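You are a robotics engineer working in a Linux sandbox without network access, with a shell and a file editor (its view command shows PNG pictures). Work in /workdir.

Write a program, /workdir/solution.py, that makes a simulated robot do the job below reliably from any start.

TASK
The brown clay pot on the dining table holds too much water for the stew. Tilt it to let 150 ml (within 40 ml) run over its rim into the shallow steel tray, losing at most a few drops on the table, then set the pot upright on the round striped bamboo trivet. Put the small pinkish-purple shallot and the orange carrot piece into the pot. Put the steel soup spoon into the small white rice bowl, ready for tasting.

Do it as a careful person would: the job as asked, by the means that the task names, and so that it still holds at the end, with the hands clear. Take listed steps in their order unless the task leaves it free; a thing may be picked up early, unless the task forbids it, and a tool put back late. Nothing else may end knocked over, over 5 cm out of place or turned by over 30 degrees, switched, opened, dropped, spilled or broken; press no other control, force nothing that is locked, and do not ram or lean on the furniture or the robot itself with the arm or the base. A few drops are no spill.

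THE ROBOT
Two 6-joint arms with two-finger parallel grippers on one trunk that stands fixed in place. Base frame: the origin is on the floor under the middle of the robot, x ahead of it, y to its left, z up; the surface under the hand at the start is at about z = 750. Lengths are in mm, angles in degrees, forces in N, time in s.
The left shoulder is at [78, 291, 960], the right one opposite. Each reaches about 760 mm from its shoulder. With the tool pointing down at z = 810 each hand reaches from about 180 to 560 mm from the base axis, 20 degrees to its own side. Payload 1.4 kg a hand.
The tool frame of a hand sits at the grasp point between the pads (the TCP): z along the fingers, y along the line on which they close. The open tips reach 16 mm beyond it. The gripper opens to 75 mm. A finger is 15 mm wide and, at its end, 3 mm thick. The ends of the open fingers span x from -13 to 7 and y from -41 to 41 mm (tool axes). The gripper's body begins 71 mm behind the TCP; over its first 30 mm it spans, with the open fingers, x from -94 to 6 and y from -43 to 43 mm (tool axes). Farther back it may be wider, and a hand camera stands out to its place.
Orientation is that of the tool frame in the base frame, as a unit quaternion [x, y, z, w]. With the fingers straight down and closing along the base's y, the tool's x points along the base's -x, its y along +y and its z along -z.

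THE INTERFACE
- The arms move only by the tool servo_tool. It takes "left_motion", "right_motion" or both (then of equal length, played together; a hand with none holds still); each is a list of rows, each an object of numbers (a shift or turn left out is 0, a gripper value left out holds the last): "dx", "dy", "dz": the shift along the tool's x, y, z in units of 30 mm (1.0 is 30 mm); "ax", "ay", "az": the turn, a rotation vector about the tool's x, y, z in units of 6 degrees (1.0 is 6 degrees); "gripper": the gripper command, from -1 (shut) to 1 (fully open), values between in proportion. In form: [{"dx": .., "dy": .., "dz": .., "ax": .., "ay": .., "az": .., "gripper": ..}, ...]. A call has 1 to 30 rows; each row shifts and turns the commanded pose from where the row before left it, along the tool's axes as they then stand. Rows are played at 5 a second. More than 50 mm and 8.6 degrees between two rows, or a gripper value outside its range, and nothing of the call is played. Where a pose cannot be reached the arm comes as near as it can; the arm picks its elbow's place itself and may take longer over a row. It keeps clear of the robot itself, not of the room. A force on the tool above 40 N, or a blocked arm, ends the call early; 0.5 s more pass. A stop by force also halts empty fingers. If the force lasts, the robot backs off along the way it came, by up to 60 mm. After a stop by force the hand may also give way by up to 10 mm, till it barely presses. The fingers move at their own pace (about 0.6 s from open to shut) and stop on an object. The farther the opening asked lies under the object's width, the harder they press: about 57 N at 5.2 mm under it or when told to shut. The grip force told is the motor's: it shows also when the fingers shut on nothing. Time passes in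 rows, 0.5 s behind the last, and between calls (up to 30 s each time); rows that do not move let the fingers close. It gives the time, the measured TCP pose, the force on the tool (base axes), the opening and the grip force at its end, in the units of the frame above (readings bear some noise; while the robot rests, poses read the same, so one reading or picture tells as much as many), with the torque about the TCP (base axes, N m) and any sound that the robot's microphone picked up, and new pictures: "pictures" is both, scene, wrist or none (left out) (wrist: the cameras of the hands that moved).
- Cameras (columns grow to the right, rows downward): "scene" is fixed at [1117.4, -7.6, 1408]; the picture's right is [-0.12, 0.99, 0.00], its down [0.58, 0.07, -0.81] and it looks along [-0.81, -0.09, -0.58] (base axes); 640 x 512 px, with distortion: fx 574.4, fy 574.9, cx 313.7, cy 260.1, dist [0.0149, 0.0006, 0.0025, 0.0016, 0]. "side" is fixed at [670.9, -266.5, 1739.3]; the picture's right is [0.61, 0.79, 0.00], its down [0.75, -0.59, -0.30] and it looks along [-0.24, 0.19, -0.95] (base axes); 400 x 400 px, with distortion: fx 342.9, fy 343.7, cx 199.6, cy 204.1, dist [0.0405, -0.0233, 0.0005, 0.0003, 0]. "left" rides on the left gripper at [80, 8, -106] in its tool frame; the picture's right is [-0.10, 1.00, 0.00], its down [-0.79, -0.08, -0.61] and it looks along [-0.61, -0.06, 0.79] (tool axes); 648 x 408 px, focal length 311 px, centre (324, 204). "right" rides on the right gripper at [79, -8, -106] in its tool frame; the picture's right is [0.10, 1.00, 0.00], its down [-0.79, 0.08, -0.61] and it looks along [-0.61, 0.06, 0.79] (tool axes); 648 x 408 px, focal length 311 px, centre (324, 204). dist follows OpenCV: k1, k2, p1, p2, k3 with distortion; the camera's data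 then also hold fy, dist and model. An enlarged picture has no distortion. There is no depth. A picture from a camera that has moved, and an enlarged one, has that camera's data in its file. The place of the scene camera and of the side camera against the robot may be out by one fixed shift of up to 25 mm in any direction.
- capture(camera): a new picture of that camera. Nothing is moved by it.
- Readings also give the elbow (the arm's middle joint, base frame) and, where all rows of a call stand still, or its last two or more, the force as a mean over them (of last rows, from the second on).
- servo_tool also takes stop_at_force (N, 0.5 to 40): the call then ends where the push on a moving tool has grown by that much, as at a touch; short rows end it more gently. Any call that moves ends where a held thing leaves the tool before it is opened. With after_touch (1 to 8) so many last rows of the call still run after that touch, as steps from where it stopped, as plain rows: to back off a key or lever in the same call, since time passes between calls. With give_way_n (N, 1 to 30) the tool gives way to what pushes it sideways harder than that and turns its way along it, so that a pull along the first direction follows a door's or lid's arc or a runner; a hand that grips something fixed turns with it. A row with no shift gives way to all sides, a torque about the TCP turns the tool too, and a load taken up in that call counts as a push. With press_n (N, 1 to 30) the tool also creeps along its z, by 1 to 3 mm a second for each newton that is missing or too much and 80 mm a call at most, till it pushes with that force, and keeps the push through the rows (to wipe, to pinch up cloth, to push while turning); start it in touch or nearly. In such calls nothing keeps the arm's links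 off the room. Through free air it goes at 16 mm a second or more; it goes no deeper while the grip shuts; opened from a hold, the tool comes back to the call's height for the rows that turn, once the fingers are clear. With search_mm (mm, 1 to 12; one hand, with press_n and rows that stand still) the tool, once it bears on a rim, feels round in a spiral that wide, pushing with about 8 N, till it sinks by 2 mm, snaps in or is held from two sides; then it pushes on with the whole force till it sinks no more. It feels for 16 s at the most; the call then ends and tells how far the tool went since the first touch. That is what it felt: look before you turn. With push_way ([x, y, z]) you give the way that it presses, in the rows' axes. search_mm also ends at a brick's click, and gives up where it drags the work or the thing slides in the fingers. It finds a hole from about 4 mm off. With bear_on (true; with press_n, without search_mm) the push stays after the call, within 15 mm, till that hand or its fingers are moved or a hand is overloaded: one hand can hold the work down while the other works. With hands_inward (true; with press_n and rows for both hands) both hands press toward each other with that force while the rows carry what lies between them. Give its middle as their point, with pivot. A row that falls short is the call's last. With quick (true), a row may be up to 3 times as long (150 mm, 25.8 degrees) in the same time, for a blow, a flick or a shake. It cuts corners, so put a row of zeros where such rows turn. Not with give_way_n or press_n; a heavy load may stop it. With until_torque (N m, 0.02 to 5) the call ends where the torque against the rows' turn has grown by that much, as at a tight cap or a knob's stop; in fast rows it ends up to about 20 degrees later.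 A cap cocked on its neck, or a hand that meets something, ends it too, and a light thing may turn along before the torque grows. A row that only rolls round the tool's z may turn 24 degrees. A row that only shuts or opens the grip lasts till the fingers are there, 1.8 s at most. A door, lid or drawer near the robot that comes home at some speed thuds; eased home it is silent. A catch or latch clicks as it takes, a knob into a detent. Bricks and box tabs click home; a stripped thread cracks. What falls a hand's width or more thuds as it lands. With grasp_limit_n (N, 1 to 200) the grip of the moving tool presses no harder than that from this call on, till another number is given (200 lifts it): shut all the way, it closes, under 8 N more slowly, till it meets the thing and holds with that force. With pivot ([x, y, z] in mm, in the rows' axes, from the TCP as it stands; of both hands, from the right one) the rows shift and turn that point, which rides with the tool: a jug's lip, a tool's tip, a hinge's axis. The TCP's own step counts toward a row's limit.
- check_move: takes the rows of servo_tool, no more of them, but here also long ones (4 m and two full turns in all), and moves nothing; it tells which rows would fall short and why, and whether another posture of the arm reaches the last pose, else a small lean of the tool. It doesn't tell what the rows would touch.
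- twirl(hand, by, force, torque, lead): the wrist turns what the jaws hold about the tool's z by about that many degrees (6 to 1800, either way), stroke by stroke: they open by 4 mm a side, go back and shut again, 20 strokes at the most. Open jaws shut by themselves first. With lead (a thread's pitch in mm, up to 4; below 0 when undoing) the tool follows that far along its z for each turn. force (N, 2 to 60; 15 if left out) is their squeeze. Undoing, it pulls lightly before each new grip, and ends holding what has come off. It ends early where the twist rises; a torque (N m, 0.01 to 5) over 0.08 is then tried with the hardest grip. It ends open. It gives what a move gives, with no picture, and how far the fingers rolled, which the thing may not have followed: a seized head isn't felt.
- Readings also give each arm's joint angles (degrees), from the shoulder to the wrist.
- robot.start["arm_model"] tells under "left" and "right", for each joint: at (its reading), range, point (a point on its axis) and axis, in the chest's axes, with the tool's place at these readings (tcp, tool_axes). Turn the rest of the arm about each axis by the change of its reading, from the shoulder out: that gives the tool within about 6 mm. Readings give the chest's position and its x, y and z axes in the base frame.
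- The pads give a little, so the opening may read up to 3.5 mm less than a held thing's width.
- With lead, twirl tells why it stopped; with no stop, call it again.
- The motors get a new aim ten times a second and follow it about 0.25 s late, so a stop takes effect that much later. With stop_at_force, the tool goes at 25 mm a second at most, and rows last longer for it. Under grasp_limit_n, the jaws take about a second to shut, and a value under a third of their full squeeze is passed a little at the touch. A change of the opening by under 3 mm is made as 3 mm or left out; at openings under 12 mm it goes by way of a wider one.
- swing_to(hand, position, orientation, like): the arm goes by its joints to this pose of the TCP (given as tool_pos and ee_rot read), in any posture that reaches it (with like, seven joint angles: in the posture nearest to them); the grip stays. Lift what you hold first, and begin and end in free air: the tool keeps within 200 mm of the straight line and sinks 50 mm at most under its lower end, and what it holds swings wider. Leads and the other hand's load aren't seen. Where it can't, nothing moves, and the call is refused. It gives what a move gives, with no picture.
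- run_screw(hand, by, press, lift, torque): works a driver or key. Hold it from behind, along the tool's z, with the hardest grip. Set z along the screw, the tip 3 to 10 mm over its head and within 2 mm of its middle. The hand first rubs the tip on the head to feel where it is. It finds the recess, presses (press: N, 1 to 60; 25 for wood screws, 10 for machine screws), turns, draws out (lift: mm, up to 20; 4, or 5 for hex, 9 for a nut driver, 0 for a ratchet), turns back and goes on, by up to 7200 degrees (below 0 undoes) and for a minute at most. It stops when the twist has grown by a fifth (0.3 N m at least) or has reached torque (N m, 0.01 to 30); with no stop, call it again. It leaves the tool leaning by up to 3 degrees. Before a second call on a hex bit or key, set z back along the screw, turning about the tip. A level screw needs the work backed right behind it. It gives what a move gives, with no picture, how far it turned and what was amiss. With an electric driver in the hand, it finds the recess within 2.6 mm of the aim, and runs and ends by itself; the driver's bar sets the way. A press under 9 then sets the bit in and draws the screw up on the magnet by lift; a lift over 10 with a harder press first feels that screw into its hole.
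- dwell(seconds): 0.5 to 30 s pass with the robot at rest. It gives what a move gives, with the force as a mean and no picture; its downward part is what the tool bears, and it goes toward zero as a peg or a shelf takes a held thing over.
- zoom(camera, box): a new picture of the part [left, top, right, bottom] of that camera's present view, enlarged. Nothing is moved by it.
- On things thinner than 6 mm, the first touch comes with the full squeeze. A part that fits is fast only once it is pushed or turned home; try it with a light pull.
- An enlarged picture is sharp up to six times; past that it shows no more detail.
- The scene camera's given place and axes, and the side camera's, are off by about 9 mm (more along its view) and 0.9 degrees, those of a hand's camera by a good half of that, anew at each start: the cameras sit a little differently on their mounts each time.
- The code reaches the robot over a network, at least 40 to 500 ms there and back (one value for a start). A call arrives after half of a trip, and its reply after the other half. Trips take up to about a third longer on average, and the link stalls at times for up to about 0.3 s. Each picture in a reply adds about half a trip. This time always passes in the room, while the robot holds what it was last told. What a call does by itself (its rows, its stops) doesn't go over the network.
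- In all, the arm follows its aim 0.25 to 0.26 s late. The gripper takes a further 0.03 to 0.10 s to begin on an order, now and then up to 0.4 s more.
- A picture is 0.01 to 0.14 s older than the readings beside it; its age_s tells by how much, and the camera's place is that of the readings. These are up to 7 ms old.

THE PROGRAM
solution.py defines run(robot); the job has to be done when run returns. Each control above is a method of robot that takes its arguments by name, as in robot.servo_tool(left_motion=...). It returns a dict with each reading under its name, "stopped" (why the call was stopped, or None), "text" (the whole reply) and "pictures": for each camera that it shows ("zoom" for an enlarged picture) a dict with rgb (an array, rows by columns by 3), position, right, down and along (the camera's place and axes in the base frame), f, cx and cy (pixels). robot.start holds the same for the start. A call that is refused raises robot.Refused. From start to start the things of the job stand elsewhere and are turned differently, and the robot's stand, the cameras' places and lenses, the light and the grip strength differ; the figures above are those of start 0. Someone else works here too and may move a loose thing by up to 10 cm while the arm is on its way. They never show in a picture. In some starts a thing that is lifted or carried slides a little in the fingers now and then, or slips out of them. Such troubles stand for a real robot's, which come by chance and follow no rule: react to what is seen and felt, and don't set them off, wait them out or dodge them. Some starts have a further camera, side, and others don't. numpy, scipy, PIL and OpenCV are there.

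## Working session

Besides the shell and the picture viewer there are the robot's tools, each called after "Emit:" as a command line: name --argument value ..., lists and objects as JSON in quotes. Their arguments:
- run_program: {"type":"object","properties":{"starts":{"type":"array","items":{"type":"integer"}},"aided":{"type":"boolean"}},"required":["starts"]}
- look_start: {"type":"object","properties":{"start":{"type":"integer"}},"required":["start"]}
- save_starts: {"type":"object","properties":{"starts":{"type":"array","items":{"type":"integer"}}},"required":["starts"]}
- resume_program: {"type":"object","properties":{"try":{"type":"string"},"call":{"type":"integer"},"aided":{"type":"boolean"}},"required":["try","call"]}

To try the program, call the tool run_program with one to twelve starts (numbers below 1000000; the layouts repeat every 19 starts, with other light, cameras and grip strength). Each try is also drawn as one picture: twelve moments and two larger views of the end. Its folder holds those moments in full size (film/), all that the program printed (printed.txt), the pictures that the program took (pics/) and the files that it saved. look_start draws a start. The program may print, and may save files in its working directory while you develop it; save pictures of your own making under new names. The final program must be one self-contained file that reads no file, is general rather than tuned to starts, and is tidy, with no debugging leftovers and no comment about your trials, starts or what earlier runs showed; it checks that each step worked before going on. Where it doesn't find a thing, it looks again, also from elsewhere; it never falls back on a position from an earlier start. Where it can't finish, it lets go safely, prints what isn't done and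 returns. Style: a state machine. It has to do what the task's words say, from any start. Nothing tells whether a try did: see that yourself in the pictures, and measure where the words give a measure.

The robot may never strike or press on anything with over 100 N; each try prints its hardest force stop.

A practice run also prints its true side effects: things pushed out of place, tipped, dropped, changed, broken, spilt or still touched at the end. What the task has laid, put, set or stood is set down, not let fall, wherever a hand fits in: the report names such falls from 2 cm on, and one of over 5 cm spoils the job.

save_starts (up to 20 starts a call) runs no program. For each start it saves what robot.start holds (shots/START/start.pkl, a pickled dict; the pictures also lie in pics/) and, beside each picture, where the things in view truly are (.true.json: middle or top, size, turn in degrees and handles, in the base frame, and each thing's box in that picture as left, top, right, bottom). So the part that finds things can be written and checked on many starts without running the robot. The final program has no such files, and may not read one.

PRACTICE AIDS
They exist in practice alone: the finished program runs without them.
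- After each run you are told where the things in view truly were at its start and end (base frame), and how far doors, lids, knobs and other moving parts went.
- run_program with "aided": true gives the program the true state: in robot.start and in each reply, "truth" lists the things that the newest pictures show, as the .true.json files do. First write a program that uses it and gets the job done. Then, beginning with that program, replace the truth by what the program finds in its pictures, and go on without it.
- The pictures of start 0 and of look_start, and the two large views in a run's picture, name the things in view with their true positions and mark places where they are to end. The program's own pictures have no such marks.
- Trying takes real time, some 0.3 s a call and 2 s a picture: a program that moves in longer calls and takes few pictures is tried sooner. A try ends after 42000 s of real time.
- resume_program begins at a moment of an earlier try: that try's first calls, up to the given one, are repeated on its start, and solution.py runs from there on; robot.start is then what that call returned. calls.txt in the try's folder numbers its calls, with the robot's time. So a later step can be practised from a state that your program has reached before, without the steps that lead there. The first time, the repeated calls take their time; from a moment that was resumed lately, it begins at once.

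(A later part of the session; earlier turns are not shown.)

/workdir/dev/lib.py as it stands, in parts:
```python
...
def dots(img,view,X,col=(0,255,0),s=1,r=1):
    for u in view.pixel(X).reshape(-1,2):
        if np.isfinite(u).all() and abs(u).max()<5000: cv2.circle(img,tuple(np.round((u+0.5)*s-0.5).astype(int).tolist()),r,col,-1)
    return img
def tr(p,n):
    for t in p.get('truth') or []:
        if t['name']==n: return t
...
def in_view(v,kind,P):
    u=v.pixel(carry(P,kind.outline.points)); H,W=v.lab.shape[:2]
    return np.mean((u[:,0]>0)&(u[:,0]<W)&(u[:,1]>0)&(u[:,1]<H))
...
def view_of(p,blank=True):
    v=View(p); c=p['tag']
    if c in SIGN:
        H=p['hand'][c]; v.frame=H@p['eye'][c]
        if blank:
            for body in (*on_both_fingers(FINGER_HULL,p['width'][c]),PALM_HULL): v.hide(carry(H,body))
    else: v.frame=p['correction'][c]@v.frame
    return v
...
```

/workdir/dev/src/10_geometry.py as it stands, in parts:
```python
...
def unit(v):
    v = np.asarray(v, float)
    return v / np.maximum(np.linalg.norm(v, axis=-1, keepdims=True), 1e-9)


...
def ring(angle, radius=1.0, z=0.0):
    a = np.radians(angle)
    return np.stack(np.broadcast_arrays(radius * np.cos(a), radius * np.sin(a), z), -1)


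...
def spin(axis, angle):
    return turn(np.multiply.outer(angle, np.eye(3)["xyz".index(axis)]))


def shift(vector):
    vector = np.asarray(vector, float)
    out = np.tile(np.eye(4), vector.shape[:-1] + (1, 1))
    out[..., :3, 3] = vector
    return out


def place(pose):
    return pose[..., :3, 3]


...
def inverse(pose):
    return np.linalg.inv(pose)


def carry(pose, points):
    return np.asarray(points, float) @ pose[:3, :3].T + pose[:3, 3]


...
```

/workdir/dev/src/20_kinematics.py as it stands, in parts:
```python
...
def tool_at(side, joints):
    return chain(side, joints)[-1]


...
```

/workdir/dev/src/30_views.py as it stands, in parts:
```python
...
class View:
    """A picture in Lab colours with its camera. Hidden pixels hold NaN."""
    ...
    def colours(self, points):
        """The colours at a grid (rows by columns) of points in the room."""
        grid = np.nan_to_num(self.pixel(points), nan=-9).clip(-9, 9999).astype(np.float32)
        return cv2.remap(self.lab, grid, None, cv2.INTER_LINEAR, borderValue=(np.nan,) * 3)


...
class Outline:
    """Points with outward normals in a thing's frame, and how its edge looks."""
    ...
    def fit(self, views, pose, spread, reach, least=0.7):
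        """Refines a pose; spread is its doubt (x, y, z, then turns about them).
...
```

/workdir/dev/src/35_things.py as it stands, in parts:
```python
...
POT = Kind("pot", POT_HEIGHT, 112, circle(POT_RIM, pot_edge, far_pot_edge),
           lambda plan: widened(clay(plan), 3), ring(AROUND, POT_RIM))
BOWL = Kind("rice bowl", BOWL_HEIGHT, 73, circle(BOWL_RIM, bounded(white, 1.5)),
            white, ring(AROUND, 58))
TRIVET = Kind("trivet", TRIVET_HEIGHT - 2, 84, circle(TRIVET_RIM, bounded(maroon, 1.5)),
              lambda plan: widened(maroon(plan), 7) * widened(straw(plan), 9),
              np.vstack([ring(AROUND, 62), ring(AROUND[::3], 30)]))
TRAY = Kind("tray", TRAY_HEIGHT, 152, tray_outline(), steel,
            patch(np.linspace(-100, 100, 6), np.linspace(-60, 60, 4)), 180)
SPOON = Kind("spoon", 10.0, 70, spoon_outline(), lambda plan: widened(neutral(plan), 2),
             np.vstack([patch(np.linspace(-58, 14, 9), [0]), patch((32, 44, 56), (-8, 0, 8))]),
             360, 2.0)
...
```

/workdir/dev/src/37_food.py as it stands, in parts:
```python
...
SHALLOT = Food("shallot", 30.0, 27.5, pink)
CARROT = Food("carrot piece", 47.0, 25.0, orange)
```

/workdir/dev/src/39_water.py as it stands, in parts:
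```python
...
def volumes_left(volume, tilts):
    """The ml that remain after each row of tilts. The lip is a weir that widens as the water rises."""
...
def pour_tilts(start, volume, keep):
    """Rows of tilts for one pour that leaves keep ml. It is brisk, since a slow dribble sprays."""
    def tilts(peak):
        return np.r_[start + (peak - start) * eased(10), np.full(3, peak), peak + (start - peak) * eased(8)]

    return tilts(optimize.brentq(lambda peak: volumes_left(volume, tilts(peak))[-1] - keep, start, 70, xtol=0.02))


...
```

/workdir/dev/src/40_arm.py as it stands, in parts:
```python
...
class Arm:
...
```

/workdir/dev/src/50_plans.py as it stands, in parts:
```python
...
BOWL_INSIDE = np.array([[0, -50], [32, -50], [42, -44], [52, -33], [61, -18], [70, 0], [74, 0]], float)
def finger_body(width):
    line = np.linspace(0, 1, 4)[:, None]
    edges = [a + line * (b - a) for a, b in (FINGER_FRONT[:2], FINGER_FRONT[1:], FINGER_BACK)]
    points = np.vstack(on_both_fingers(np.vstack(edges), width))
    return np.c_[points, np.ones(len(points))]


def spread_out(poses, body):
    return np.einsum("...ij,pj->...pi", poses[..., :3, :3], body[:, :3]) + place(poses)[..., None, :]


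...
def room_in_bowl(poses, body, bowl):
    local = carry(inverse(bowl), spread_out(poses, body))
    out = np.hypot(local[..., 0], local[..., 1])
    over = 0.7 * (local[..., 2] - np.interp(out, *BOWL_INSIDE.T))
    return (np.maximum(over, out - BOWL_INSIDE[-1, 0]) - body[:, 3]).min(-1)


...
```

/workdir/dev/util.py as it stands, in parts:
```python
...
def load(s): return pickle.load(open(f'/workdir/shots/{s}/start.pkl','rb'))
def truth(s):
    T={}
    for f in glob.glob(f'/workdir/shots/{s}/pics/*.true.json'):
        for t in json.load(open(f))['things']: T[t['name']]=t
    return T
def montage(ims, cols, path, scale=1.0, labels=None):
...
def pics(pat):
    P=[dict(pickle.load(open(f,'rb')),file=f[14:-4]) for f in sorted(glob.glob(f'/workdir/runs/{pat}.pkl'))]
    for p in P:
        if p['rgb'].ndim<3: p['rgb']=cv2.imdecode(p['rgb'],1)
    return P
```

```bash
cd /workdir/dev; cat > t29.py <<'E'
from lib import *
D=sum((pickle.load(open(f,'rb')) for f in glob.glob('../runs/011_*/probe.pkl')),[])
D=[(s,p,('every' in t),t) for s,p,t in D if 'every' in t or ("robot's body" in t)]
P=np.array([d[1] for d in D]); ok=np.array([d[2] for d in D])
B=np.array([[80,0,-106,0],[0,0,0,0],[-44,0,-75,0],[-44,0,-166,0]],float)
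pts=spread_out(P,B)
def gaps(v):
    X,z0,z1=v[:3]
    return np.hypot(np.maximum(pts[...,0]-X,0),np.maximum(np.maximum(z0-pts[...,2],pts[...,2]-z1),0))-v[3:7]
def loss(v): 
    g=gaps(v).min(-1); return np.minimum(np.logaddexp(0,np.where(ok,-g,g)/3),8).sum()
r=optimize.differential_evolution(loss,[(50,200),(750,900),(800,1000)]+[(0,200)]*4,seed=0,maxiter=400,tol=1e-3)
print(r.x,r.fun); G=gaps(r.x); g=G.min(-1); print(np.sort(g[~ok])[-12:],np.sort(g[ok])[:12]); print(np.bincount(G[~ok].argmin(-1),minlength=4))
for side,q in (('right',[67.2,33.2,97,46,68.6,-88.8]),('right',[66,34.3,102.2,39.6,64.9,-90.5]),('left',[43.9,9.8,141.1,31.5,72.8,-94.3]),('left',[43,6,139,38,73,-95])):
    pts=spread_out(tool_at(side,np.array(q,float)),B); print(gaps(r.x), np.hypot(pts[:,0]-147,pts[:,2]-825)-[44,56,99,124])
# shelf corners from a scene picture
p=pics('010_start395/p003_scene')[0]; v=View(p); cv2.imwrite('../view/a.png',p['rgb'][:,:,::-1])
E
python3 t29.py
```

```text
[178.17 803.52 856.45   7.58  18.78  61.01  79.67] 105.7628106398869
[ 4.15  4.31  4.75  6.13  7.48  7.6   8.29  8.87  9.77  9.97 10.29 19.75] [-14.69 -14.56 -11.74 -10.93  -7.76  -7.58  -7.21  -6.98  -6.35  -5.12  -4.34  -3.41]
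[ 25  88 127   3]
[120.61   2.09  -7.14  62.7 ] [124.44  -3.95  -6.09  57.91]
[113.94  -2.53 -31.55  37.99] [112.79  -2.47 -28.26  34.77]
[116.27  25.66 -27.31  36.22] [116.14  25.49 -21.55  34.37]
[121.74  25.4  -11.42  56.47] [124.8   20.72  -5.26  53.96]
```

```bash
cd /workdir/dev; cat > t30.py <<'E'
from lib import *
ims=[]
for s,c in ((0,'scene'),(0,'side'),(3,'scene'),(3,'side'),(15,'scene'),(7,'scene')):
    p=load(s)['pictures'].get(c)
    if p is None: continue
    v=View(p); im=p['rgb'].copy()
    for X,z,col in ((150,850,(0,255,0)),(150,800,(255,0,255))):
        dots(im,v,np.linspace([X,-420,z],[X,420,z],30),col); dots(im,v,np.linspace([X,-400,z],[-100,-400,z],10),col)
    ims.append(im)
montage(ims,3,'../view/a.png')
E
python3 t30.py
```

```text
(no output)
```

View /workdir/view/a.png

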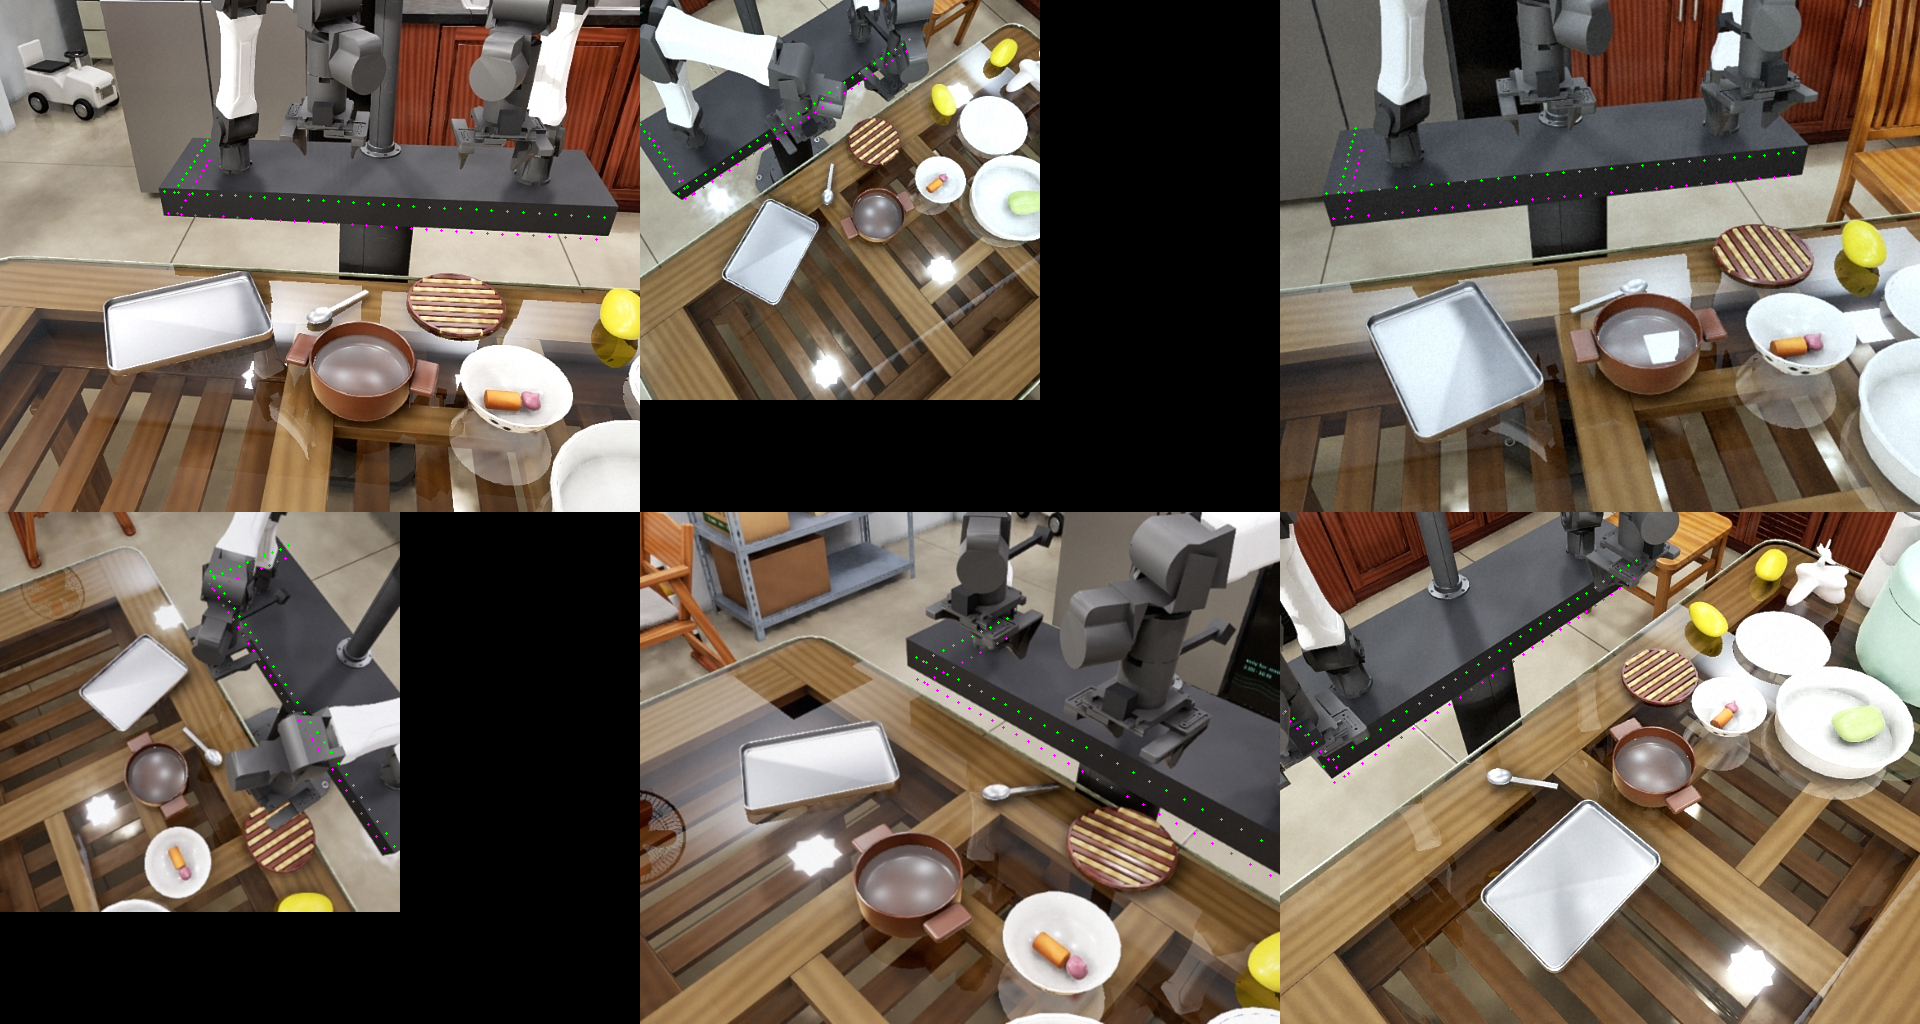

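```bash
cd /workdir/dev; cat > t30.py <<'E'
from lib import *
V=[]
for s in (381,382,383,385,387,388,392,395):
    for c in ('scene','side'):
        P=pics(f'010_start{s}/p*_{c}')
        if not P: continue
        last=pics(f'010_start{s}/p*_scene')[-1]
        p=P[0]; p['correction']=last['correction']; V.append((view_of(p),p))
Xs=np.arange(110,200,2.); Zs=np.arange(770,910,2.); S=np.zeros((len(Xs),len(Zs)))
ys=np.linspace(-380,380,60)
for v,p in V:
    e=place(v.frame)
    for i,X in enumerate(Xs):
        pts=np.stack(np.broadcast_arrays(X,ys[None],Zs[:,None]),-1)
        d=unit(np.cross(e-[X,e[1],840],[0,1,0]))*2.5
        a=v.colours(pts+d)[...,0]; b=v.colours(pts-d)[...,0]
        g=np.nan_to_num(np.abs(np.nanmedian(a-b,1))); S[i]+=g/(g+3)
im=cv2.applyColorMap((S/S.max()*255).astype(np.uint8).T[::-1],cv2.COLORMAP_JET); cv2.imwrite('../view/a.png',cv2.resize(im,None,fx=8,fy=8,interpolation=0))
pk=np.argwhere(S==ndimage.maximum_filter(S,9)); pk=pk[np.argsort(-S[tuple(pk.T)])[:6]]
print(len(V),[(Xs[i],Zs[j],round(S[i,j],1)) for i,j in pk])
E
python3 t30.py 2>/dev/null
```

```text
16 [(np.float64(170.0), np.float64(798.0), np.float64(12.0)), (np.float64(170.0), np.float64(862.0), np.float64(9.7)), (np.float64(130.0), np.float64(772.0), np.float64(6.3)), (np.float64(116.0), np.float64(830.0), np.float64(4.6)), (np.float64(192.0), np.float64(770.0), np.float64(4.0)), (np.float64(192.0), np.float64(906.0), np.float64(3.8))]
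```

View /workdir/view/a.png

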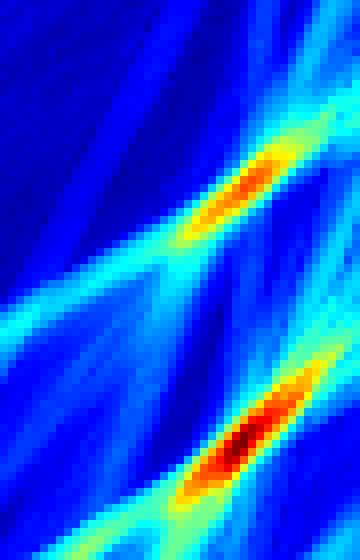

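```bash
cd /workdir; grep -v -e truth runs/010_start387/log.txt | sed -n '/STATE take_spoon/,$p' | grep -e moved -e STATE -e look -e closed -e TROUB| cut -c1-150 | head -48; cd dev; python3 -c "
from lib import *
for s in range(19):
    T=truth(s); print(s,*[T[n]['centre'][:2] for n in ('clay pot','bamboo trivet','rice bowl','soup spoon','steel tray')])"
```

```text
166.4 #101 STATE take_spoon
172.6 #104 moved left 13 short [ 0.  -0.1  0.4 -0.1  0.2  0.3] miss [-0.9 -0.9 -1.4] q [-52.  -1. 100.  69.  89.  -2.]
176.8 #105 moved right 16 short [ 0.4 -0.4  0.3  0.1  0.5  0.5] miss [-1.8  0.6  0.9] q [ 19.  13. 120.  31.  84. -17.]
176.8 #106 look spoon [ 387.  -188.5  758.4] 1.00 0.63
179.4 #107 moved right 4 short [ 0.  -0.1  0.1 -0.4 -0.3  0.2] miss [1.1 1.5 0.6] q [ 19.  24. 121.  19.  85. -18.]
181.4 #108 moved right 5 short [-0.1  0.2  0.2 -0.3  0.1 -0.3] miss [-0.4 -1.2 -1.6] q [ 19.  28. 121.  15.  84. -17.]
183.6 #109 closed 9.90
185.8 #110 moved right 6 short [0.1 0.1 0.1 0.2 0.  0.1] miss [-1.7 -0.1 -0.9] q [ 19.  17. 113.  33.  84. -17.]
185.8 #110 STATE lay_spoon
185.8 #110 STATE pass_spoon
188.6 #111 moved right 8 short [-0.1  0.3 -0.1 -0.2 -0.  -0.4] miss [ 0.9 -0.1 -1.4] q [37. 54. 55. 58. 97. 33.]
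190.4 #112 moved right 4 short [ 0.  -0.1  0.5 -0.3  0.2  0.1] miss [-0.5 -0.8 -0.9] q [36. 61. 54. 51. 97. 31.]
192.4 #113 moved right 5 short [-0.1  0.5 -0.3  0.6 -0.3  0.1] miss [-2.3 -1.4 -3.2] q [35. 64. 54. 48. 97. 31.]
196.9 #115 moved right 6 short [-0.  -0.4 -0.4  0.5 -0.1 -0.1] miss [0.4 0.2 4.8] q [37. 53. 56. 57. 98. 32.]
203.2 #116 moved right 26 short [ 0.1  0.5  0.2 -0.4  0.   0.3] miss [ 1.5 -0.3 -3.1] q [-51.  -0.  99.  70.  88.  -4.]
203.2 #116 STATE take_spoon
211.1 #119 moved left 25 short [ 0.  -0.2  0.6  0.1 -0.2 -0.3] miss [-2.8  0.9 -0.6] q [34. 60. 43. 68. 94. 35.]
211.1 #120 look spoon [483.3   2.1 762.5] 0.98 0.72
213.9 #121 moved left 4 short [-0.   0.4 -0.4  0.1 -0.1  0.1] miss [ 0.3 -0.2 -1.5] q [34. 68. 40. 63. 94. 36.]
216.0 #122 moved left 6 short [-0.   0.5 -0.2 -0.5 -0.1 -0.3] miss [ 1.3 -0.5 -3.7] q [34. 71. 41. 60. 94. 36.]
218.2 #123 closed 10.10
220.7 #124 TROUBLE the left arm was stopped: stopped in row 6 (left hand): the held thing left the tool; the commanded pose is now the measured one
220.7 #124 STATE recover
221.9 #125 TROUBLE the spoon has slipped out of the fingers
221.9 #125 STATE recover
221.9 #125 STATE take_spoon
225.6 #128 moved left 4 short [-0.  -0.   1.4 -0.5 -0.1 -0.1] miss [-2.8  1.8 -5.8] q [34. 65. 32. 72. 92. 18.]
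225.6 #129 look spoon [494.8   2.2 762.5] 0.96 0.72
228.3 #130 moved left 5 short [-0.  -0.  -0.8  0.3  0.1  0. ] miss [ 2.  -0.9  3.7] q [34. 76. 27. 68. 92. 20.]
230.3 #131 moved left 5 short [ 0.1 -1.6  4.  -2.4  0.  -0.1] miss [-1.9  0.1 -3.8] q [34. 80. 22. 69. 92. 20.]
232.5 #132 closed 10.30
234.8 #133 moved left 6 short [  0.1  29.  -62.5  31.5  -0.    0. ] miss [ 30.1 -20.9  20.7] q [34. 61. 45. 66. 92. 20.]
234.8 #133 TROUBLE the left hand did not get where it was sent
234.8 #133 STATE recover
236.1 #134 STATE lay_spoon
239.5 #135 moved left 12 short [ 0.1  0.3 -0.   0.3  0.1  0. ] miss [-1.6 -0.4 -2.3] q [ 20.  41.  75.  41. 121.  54.]
239.5 #136 look rice bowl [574.7 196.1 814.4] 0.90 0.59
242.0 #137 moved left 4 short [-0.   0.5 -0.  -0.   0.3 -0.1] miss [-0.6  1.7 -3.5] q [ 17.  48.  75.  32. 120.  51.]
244.3 #138 moved left 6 short [ 0.   0.1  0.4 -0.3  0.2 -0.2] miss [-1.5  1.1 -2.6] q [ 15.  51.  73.  30. 120.  50.]
248.4 #140 moved left 6 short [ 0.2 -0.1 -0.3  0.3 -0.   0.1] miss [ 0.  -2.3  2.1] q [ 20.  41.  76.  41. 122.  55.]
248.4 #140 STATE check_spoon
248.4 #141 look rice bowl [572.9 193.  812.9] 0.92 0.63
252.1 #142 moved left 8 short [-0.   0.4 -0.   0.3  0.2  0. ] miss [-1.5  1.2 -3.7] q [12. 56. 40. 66. 96. 22.]
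252.1 #143 look rice bowl [573.4 195.6 813.2] 0.97 0.56
252.1 #143 STATE review
257.7 #144 moved left 19 short [ 0.6 -0.6 -1.7  1.2  1.6  0.4] miss [-0.5  2.2  9.9] q [-52.  -0. 102.  67.  88.  -2.]
0 [539.0, -16.0] [340.0, 140.0] [570.0, 190.0] [368.0, -60.0] [429.0, -312.0]
1 [505.0, 77.0] [302.0, 298.0] [520.0, 290.0] [302.0, 60.0] [562.0, -172.0]
2 [520.0, 40.0] [373.0, 265.0] [570.0, 240.0] [375.0, 78.0] [463.0, -247.0]
3 [529.0, 37.0] [332.0, 292.0] [570.0, 240.0] [394.0, 11.0] [473.0, -237.0]
4 [539.0, -12.0] [282.0, 208.0] [520.0, 240.0] [304.0, -38.0] [476.0, -265.0]
5 [444.0, -9.0] [267.0, 223.0] [470.0, 190.0] [232.0, -125.0] [422.0, -286.0]
6 [535.0, -7.0] [287.0, 153.0] [470.0, 190.0] [227.0, -40.0] [449.0, -327.0]
7 [550.0, -11.0] [393.0, 204.0] [570.0, 190.0] [385.0, -187.0] [591.0, -260.0]
8 [375.0, 22.0] [282.0, 208.0] [470.0, 190.0] [251.0, -197.0] [424.0, -281.0]
9 [470.0, 40.0] [300.0, 273.0] [520.0, 240.0] [298.0, 53.0] [442.0, -235.0]
10 [496.0, 10.0] [301.0, 235.0] [520.0, 240.0] [290.0, 46.0] [381.0, -204.0]
11 [562.0, -10.0] [375.0, 226.0] [570.0, 190.0] [361.0, 41.0] [495.0, -311.0]
12 [470.0, 40.0] [330.0, 240.0] [520.0, 240.0] [305.0, 59.0] [552.0, -275.0]
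13 [532.0, 8.0] [302.0, 237.0] [520.0, 240.0] [298.0, 10.0] [468.0, -238.0]
14 [393.0, 47.0] [266.0, 247.0] [470.0, 240.0] [240.0, -20.0] [378.0, -233.0]
15 [531.0, -24.0] [237.0, 135.0] [470.0, 190.0] [249.0, -55.0] [454.0, -347.0]
16 [492.0, 31.0] [380.0, 240.0] [570.0, 240.0] [340.0, -20.0] [472.0, -264.0]
17 [477.0, -13.0] [317.0, 218.0] [520.0, 190.0] [301.0, 27.0] [442.0, -298.0]
18 [470.0, -10.0] [282.0, 158.0] [520.0, 190.0] [302.0, 6.0] [462.0, -301.0]
```

```bash
cd /workdir/dev; cat > t31.py <<'E'
from lib import *
class R: pass
r=R(); r.start=load(3); arm=Arm(r,'left')
p=pics('010_start383/p099_left')[0]; print({t['name']:t['centre'] for t in p['truth']})
th={k:p['things'][k.name] for k in (POT,BOWL,TRAY,TRIVET)}
items={SHALLOT:shift([568.6,270.1,776.8]),CARROT:shift([571.8,224.1,775.5])@spin('z',75)}
H=p['hand']['left']; g=H@shift([0,0,85]); print(place(H),place(g),g[:3,:3])
fb=finger_body(46.8)
for d in (60,50,40,30,22,10,0):
    G=g@shift([0,0,-d]); loc=carry(inverse(th[BOWL]),spread_out(G,fb)); print(d,room_in_bowl(G,fb,th[BOWL]).round(1),loc[[0,12]].round().tolist())
v=view_of(p,False); im=cv2.resize(p['rgb'][30:260,200:460],None,fx=4,fy=4,interpolation=cv2.INTER_CUBIC)
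v.centre=v.centre-[200,30]
for d in np.arange(0,85,5): dots(im,v,carry(g@shift([0,0,-d]),fb[[0,8,12,20],:3]),s=4,r=2)
dots(im,v,carry(th[BOWL],ring(np.arange(0,360,5.),72)),(255,0,0),s=4)
cv2.imwrite('../view/a.png',im[:,:,::-1])
E
python3 t31.py;  grep -v -e truth ../runs/010_start387/log.txt | sed -n '/STATE pick_food/,/STATE drop_food/p' | grep -e moved -e "food grip"| cut -c1-150 
```

```text
{'clay pot': [331.0, 280.0, 788.0], 'steel tray': [473.0, -237.0, 759.0], 'bamboo trivet': [332.0, 292.0, 754.0], 'shallot': [566.0, 270.0, 778.0], 'carrot piece': [570.0, 229.0, 775.0], 'soup spoon': [394.0, 11.0, 754.0], 'rice bowl': [570.0, 240.0, 782.0], 'white basket': [740.0, 380.0, 778.0], 'dinner plate': [530.0, 520.0, 760.0], 'yellow mango': [370.0, 450.0, 778.0], 'chayote': [770.0, 400.0, 784.0], 'rice cooker': [797.0, 678.0, 843.0]}
[550.86 315.83 857.78] [566.74 276.4  784.18] [[-0.3   0.93  0.19]
 [ 0.81  0.36 -0.46]
 [-0.5   0.01 -0.87]]
60 4.4 [[11.0, 70.0, 8.0], [-38.0, 51.0, 7.0]]
50 3.2 [[13.0, 65.0, -1.0], [-36.0, 47.0, -2.0]]
40 2.0 [[15.0, 61.0, -10.0], [-34.0, 42.0, -10.0]]
30 0.7 [[17.0, 56.0, -18.0], [-33.0, 37.0, -19.0]]
22 -0.5 [[18.0, 52.0, -25.0], [-31.0, 34.0, -26.0]]
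10 -1.9 [[20.0, 47.0, -36.0], [-29.0, 28.0, -36.0]]
0 -5.8 [[22.0, 42.0, -44.0], [-27.0, 24.0, -45.0]]
110.0 #71 food grip -0.32 22.00
114.0 #72 moved left 11 short [ 0.1  0.4 -0.8  0.1  0.2  0.3] miss [ 1.8 -0.2  0.1] q [  3.  54.  51.  69.  68. -79.]
114.0 #73 food grip -0.22 30.00
116.6 #74 moved left 4 short [ 0.   0.2  0.1 -0.3  0.4 -0. ] miss [ 0.   1.  -2.3] q [  2.  57.  60.  55.  59. -79.]
118.8 #75 moved left 6 short [ 0.  -0.3  0.7 -0.3  0.1  0.1] miss [-1.6  0.  -0.4] q [  4.  59.  61.  51.  60. -78.]
123.7 #77 moved left 6 short [ 0.2 -1.1  0.8 -0.2 -0.1  0.1] miss [-0.9 -2.2  5.4] q [ -1.  55.  53.  66.  60. -83.]
139.0 #88 food grip -0.27 30.00
144.1 #89 moved left 16 short [-0.   0.1  0.1  0.  -0.2 -0.3] miss [-0.6 -0.3 -1.2] q [  2.  58.  47.  69.  60. -82.]
144.1 #90 food grip -0.02 22.00
146.8 #91 moved left 5 short [ 0.2 -0.  -0.5  0.3  0.1  0.1] miss [ 0.8 -1.8  2.4] q [  9.  60.  55.  55.  69. -68.]
148.8 #92 moved left 5 short [-0.1  0.1 -0.5  0.1 -0.  -0.1] miss [1.7 0.4 0.9] q [ 10.  62.  55.  53.  69. -67.]
153.6 #94 moved left 6 short [-0.1 -0.1 -0.2  0.  -0.1  0.1] miss [1.2 0.2 2.1] q [  7.  56.  48.  67.  69. -71.]
```

View /workdir/view/a.png

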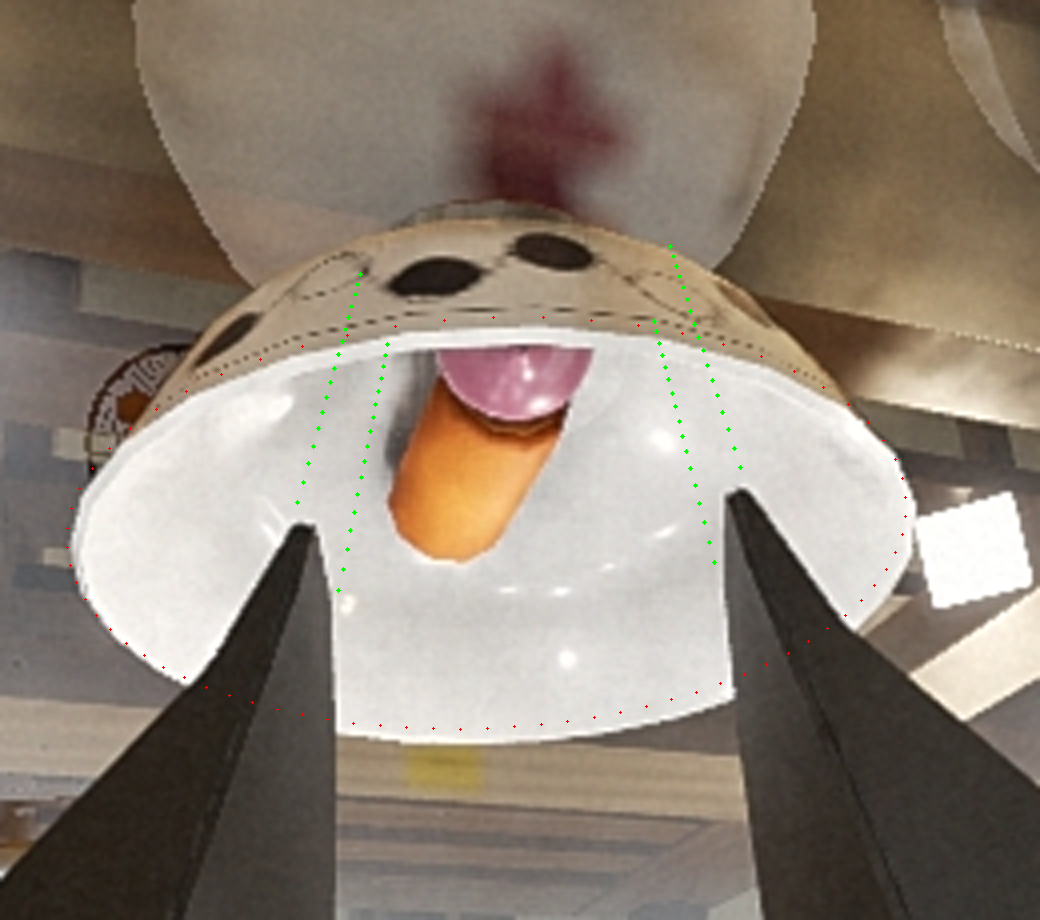

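```bash
cd /workdir/dev; python3 -c "
from lib import *
ims=[];lab=[]
for s in (381,382,383,385,387,388,392,395):
    P=pics(f'010_start{s}/p*_left')[-2:]
    for p in P: ims.append(p['rgb'][:300,130:520]); lab.append(p['file'][9:])
    t=tr(P[-1],'soup spoon'); b=tr(P[-1],'rice bowl'); print(s,t,b['centre'])
montage(ims,4,'../view/a.png',labels=lab)"
```

```text
381 {'name': 'soup spoon', 'centre': [529.0, 315.0, 796.0], 'size': [136.0, 36.0, 9.0], 'yaw': -109.0, 'tilt': 31, 'foot_top_z': [756.0, 836.0]} [518.0, 290.0, 782.0]
382 {'name': 'soup spoon', 'centre': [551.0, 176.0, 795.0], 'size': [136.0, 36.0, 9.0], 'yaw': 119.0, 'tilt': 32, 'foot_top_z': [754.0, 835.0]} [535.0, 198.0, 782.0]
383 {'name': 'soup spoon', 'centre': [548.0, 147.0, 794.0], 'size': [136.0, 36.0, 9.0], 'yaw': 109.0, 'tilt': 30, 'foot_top_z': [755.0, 834.0]} [540.0, 171.0, 782.0]
385 {'name': 'soup spoon', 'centre': [465.0, 168.0, 794.0], 'size': [136.0, 36.0, 9.0], 'yaw': 83.0, 'tilt': 30, 'foot_top_z': [755.0, 833.0]} [470.0, 191.0, 782.0]
387 {'name': 'soup spoon', 'centre': [595.0, 213.0, 796.0], 'size': [136.0, 36.0, 9.0], 'yaw': -139.0, 'tilt': 32, 'foot_top_z': [755.0, 837.0]} [572.0, 194.0, 782.0]
388 {'name': 'soup spoon', 'centre': [473.0, 166.0, 794.0], 'size': [136.0, 36.0, 9.0], 'yaw': 99.0, 'tilt': 30, 'foot_top_z': [755.0, 833.0]} [470.0, 188.0, 782.0]
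392 {'name': 'soup spoon', 'centre': [523.0, 216.0, 795.0], 'size': [136.0, 36.0, 9.0], 'yaw': 99.0, 'tilt': 30, 'foot_top_z': [755.0, 834.0]} [519.0, 240.0, 782.0]
395 {'name': 'soup spoon', 'centre': [464.0, 169.0, 794.0], 'size': [136.0, 36.0, 9.0], 'yaw': 79.0, 'tilt': 30, 'foot_top_z': [755.0, 833.0]} [470.0, 191.0, 782.0]
```

View /workdir/view/a.png

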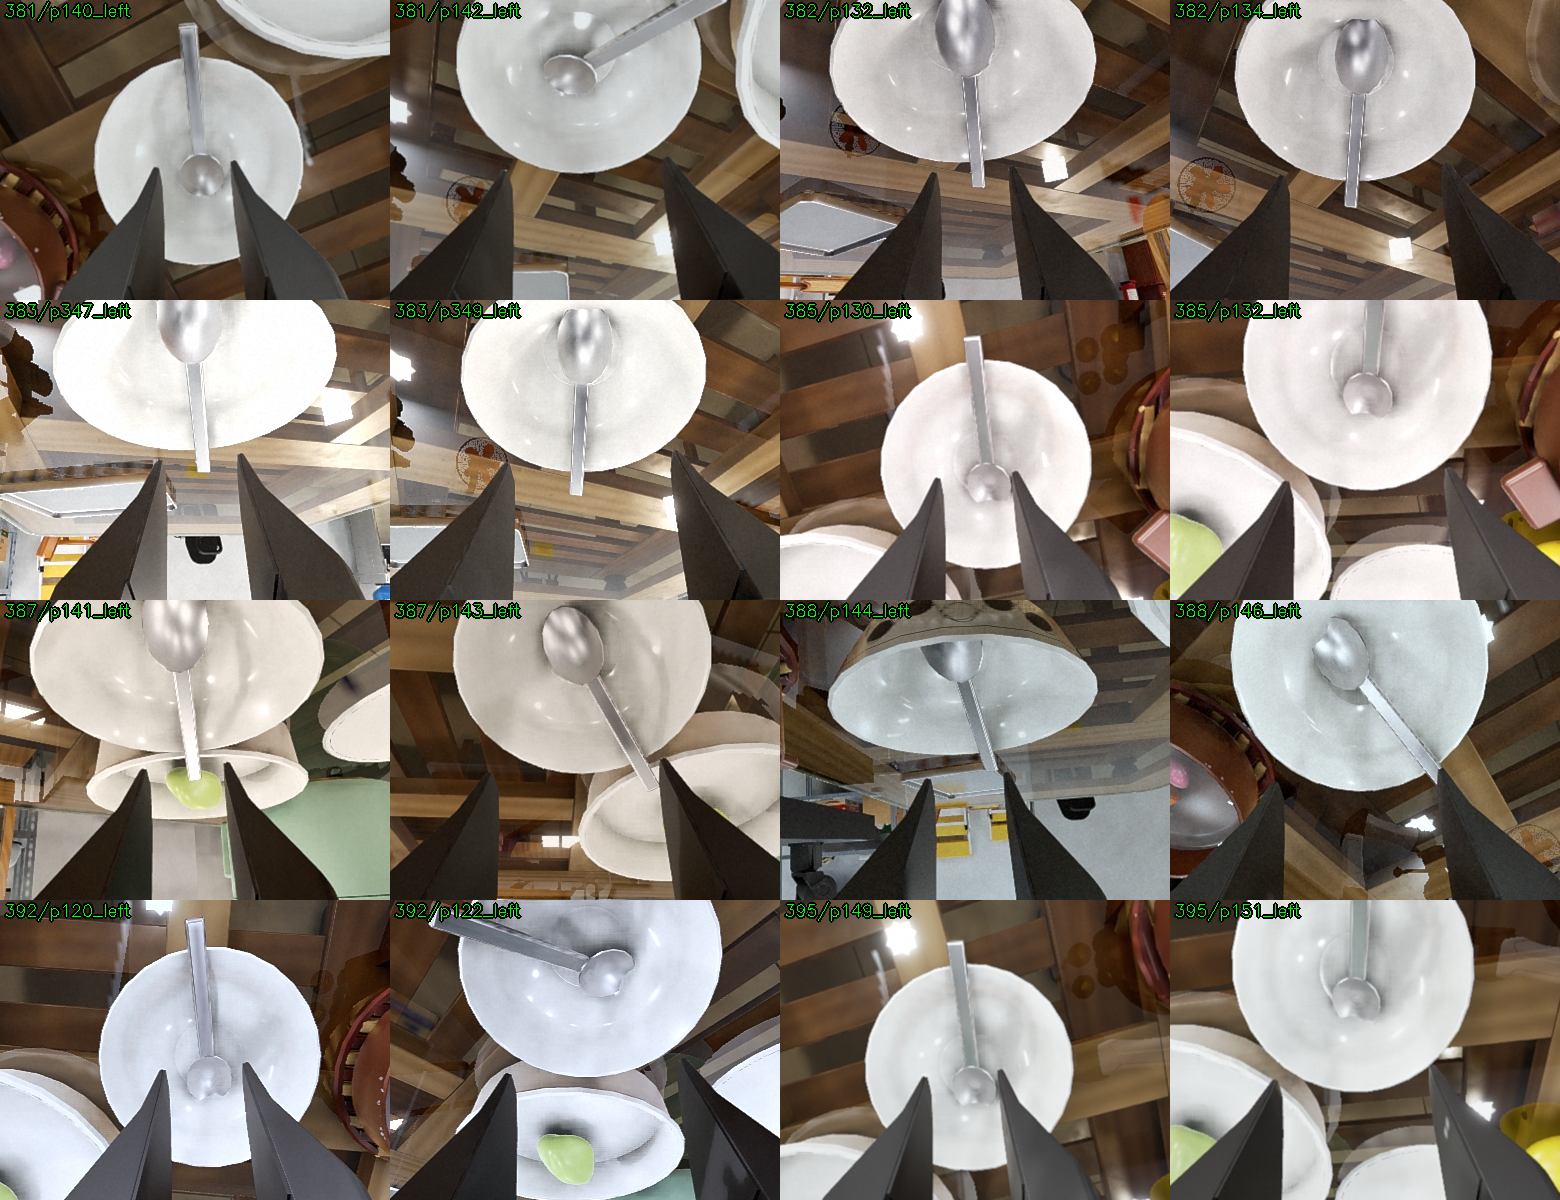

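```bash
cd /workdir/dev; cat > t32.py <<'E'
from lib import *
D=sum((pickle.load(open(f,'rb')) for f in glob.glob('../runs/011_*/probe.pkl')),[])
D=[(s,p,('every' in t),t) for s,p,t in D if 'every' in t or ("robot's body" in t)]
P=np.array([d[1] for d in D]); ok=np.array([d[2] for d in D])
for B in ([[80,0,-106],[0,0,0],[-44,0,-75],[-44,0,-166]],[[80,0,-106],[0,0,-10],[-44,35,-80],[-44,-35,-80],[-44,0,-166]],[[80,0,-106],[0,25,0],[0,-25,0],[-10,35,-75],[-10,-35,-75],[-78,35,-75],[-78,-35,-75],[-44,0,-166]]):
    B=np.array(B,float); pts=spread_out(P,B)
    d=np.hypot(np.maximum(pts[...,0]-170,0),np.maximum(np.abs(pts[...,2]-830)-30,0))
    def loss(v):
        g=(d-v).min(-1); return np.minimum(np.logaddexp(0,np.where(ok,-g,g)/3),8).sum()
    r=optimize.differential_evolution(loss,[(0,120)]*len(B),seed=0,tol=1e-3); g=(d-r.x).min(-1)
    print(r.x.round(),round(r.fun),np.sort(g[~ok])[-6:].round(),np.sort(g[ok])[:6].round())
T=pour_tilts(16,485,335)
for w in (2.3,2.0,1.8,1.7,1.6,1.5):
    WEIR_FLOW=w; print(w,485-volumes_left(485,T)[-1],pour_tilts(16,485,335).max())
# spoon check
scoop=shift([8,0,BOWL_INSIDE[0,1]+8])@spin('y',29.)@shift([-44,0,SPOON.height])
for s in (381,382,383,385,387,388,392,395):
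    Q=pics(f'010_start{s}/p*_left'); t=tr(Q[-1],'soup spoon'); o=[]
    for p in Q[-2:]:
        for dy in (0,90,180):
            pose=shift(place(p['things']['rice bowl']))@spin('z',t['yaw']+dy+4)@scoop
            f,sup=SPOON.outline.fit([view_of(p)],pose,[6,6,4,4,4,8],14,least=0.5); o.append(sup)
    print(s,np.array(o))
E
python3 t32.py
```

```text
[ 8. 21. 67. 82.] 124 [10. 13. 14. 15. 16. 17.] [-21. -13.  -9.  -8.  -8.  -7.]
[ 8. 28. 46. 45. 84.] 140 [ 9. 10. 13. 15. 17. 18.] [-21. -15. -15. -14. -13. -12.]
[ 8. 17. 16. 25. 28. 26. 41. 83.] 108 [ 5.  6. 14. 15. 16. 18.] [-18. -11.  -9.  -9.  -8.  -6.]
2.3 150.01842062151172 30.35544783389546
2.0 150.01842062151172 30.35544783389546
1.8 150.01842062151172 30.35544783389546
1.7 150.01842062151172 30.35544783389546
1.6 150.01842062151172 30.35544783389546
1.5 150.01842062151172 30.35544783389546
381 [0.27 0.12 0.05 0.29 0.15 0.04]
382 [0.54 0.18 0.23 0.51 0.05 0.17]
383 [0.53 0.13 0.23 0.31 0.15 0.03]
385 [0.22 0.   0.02 0.24 0.15 0.05]
387 [0.67 0.09 0.08 0.4  0.07 0.23]
388 [0.44 0.16 0.25 0.38 0.16 0.04]
392 [0.24 0.04 0.04 0.51 0.13 0.09]
395 [0.25 0.1  0.06 0.28 0.04 0.09]
```

```bash
cd /workdir/dev; cat > t32.py <<'E'
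from lib import *
import lib
T=pour_tilts(16,485,335)
for w in (2.3,2.0,1.8,1.6,1.5,1.4):
    lib.WEIR_FLOW=w; print(w,round(485-volumes_left(485,T)[-1]),pour_tilts(16,485,335).max().round(1),end=' | ')
print()
scoop=shift([8,0,BOWL_INSIDE[0,1]+8])@spin('y',29.)@shift([-44,0,SPOON.height])
O=Outline(SPOON.outline.points,SPOON.outline.normals,step_across)
for s in (381,382,383,385,387,388,392,395):
    Q=pics(f'010_start{s}/p*_left'); t=tr(Q[-1],'soup spoon'); o=[]
    for p in Q[-2:]:
        for dy in (0,90,180):
            pose=shift(place(p['things']['rice bowl']))@spin('z',t['yaw']+dy+4)@scoop
            f,sup=O.fit([view_of(p)],pose,[6,6,4,4,4,8],14,least=0.5); o.append(sup)
    neg=[]
    for p in Q[:-6]:
        v=view_of(p)
        if in_view(v,BOWL,p['things']['rice bowl'])>0.6 and p['held'] is None:
            for yaw in (0,120,240): neg.append(O.fit([v],shift(place(p['things']['rice bowl']))@spin('z',yaw)@scoop,[6,6,4,4,4,8],14,least=0.5)[1])
    print(s,np.array(o),len(neg),np.sort(neg)[-3:])
E
python3 t32.py
```

```text
2.3 150 30.4 | 2.0 143 30.7 | 1.8 138 31.1 | 1.6 132 31.4 | 1.5 129 31.7 | 1.4 125 31.9 | 
381 [0.78 0.5  0.18 0.9  0.33 0.2 ] 18 [0.51 0.65 0.95]
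382 [0.94 0.29 0.51 0.95 0.33 0.54] 15 [0.42 0.51 0.58]
383 [0.89 0.27 0.55 0.87 0.27 0.46] 81 [0.68 0.8  0.84]
385 [0.74 0.18 0.31 0.82 0.4  0.31] 15 [0.56 0.56 0.58]
387 [0.93 0.35 0.62 0.91 0.42 0.4 ] 15 [0.58 0.69 0.73]
388 [0.8  0.35 0.64 0.85 0.41 0.29] 15 [0.61 0.64 0.65]
392 [0.85 0.15 0.24 0.89 0.27 0.33] 15 [0.49 0.49 0.58]
395 [0.75 0.21 0.18 0.82 0.2  0.38] 18 [0.59 0.62 0.66]
```

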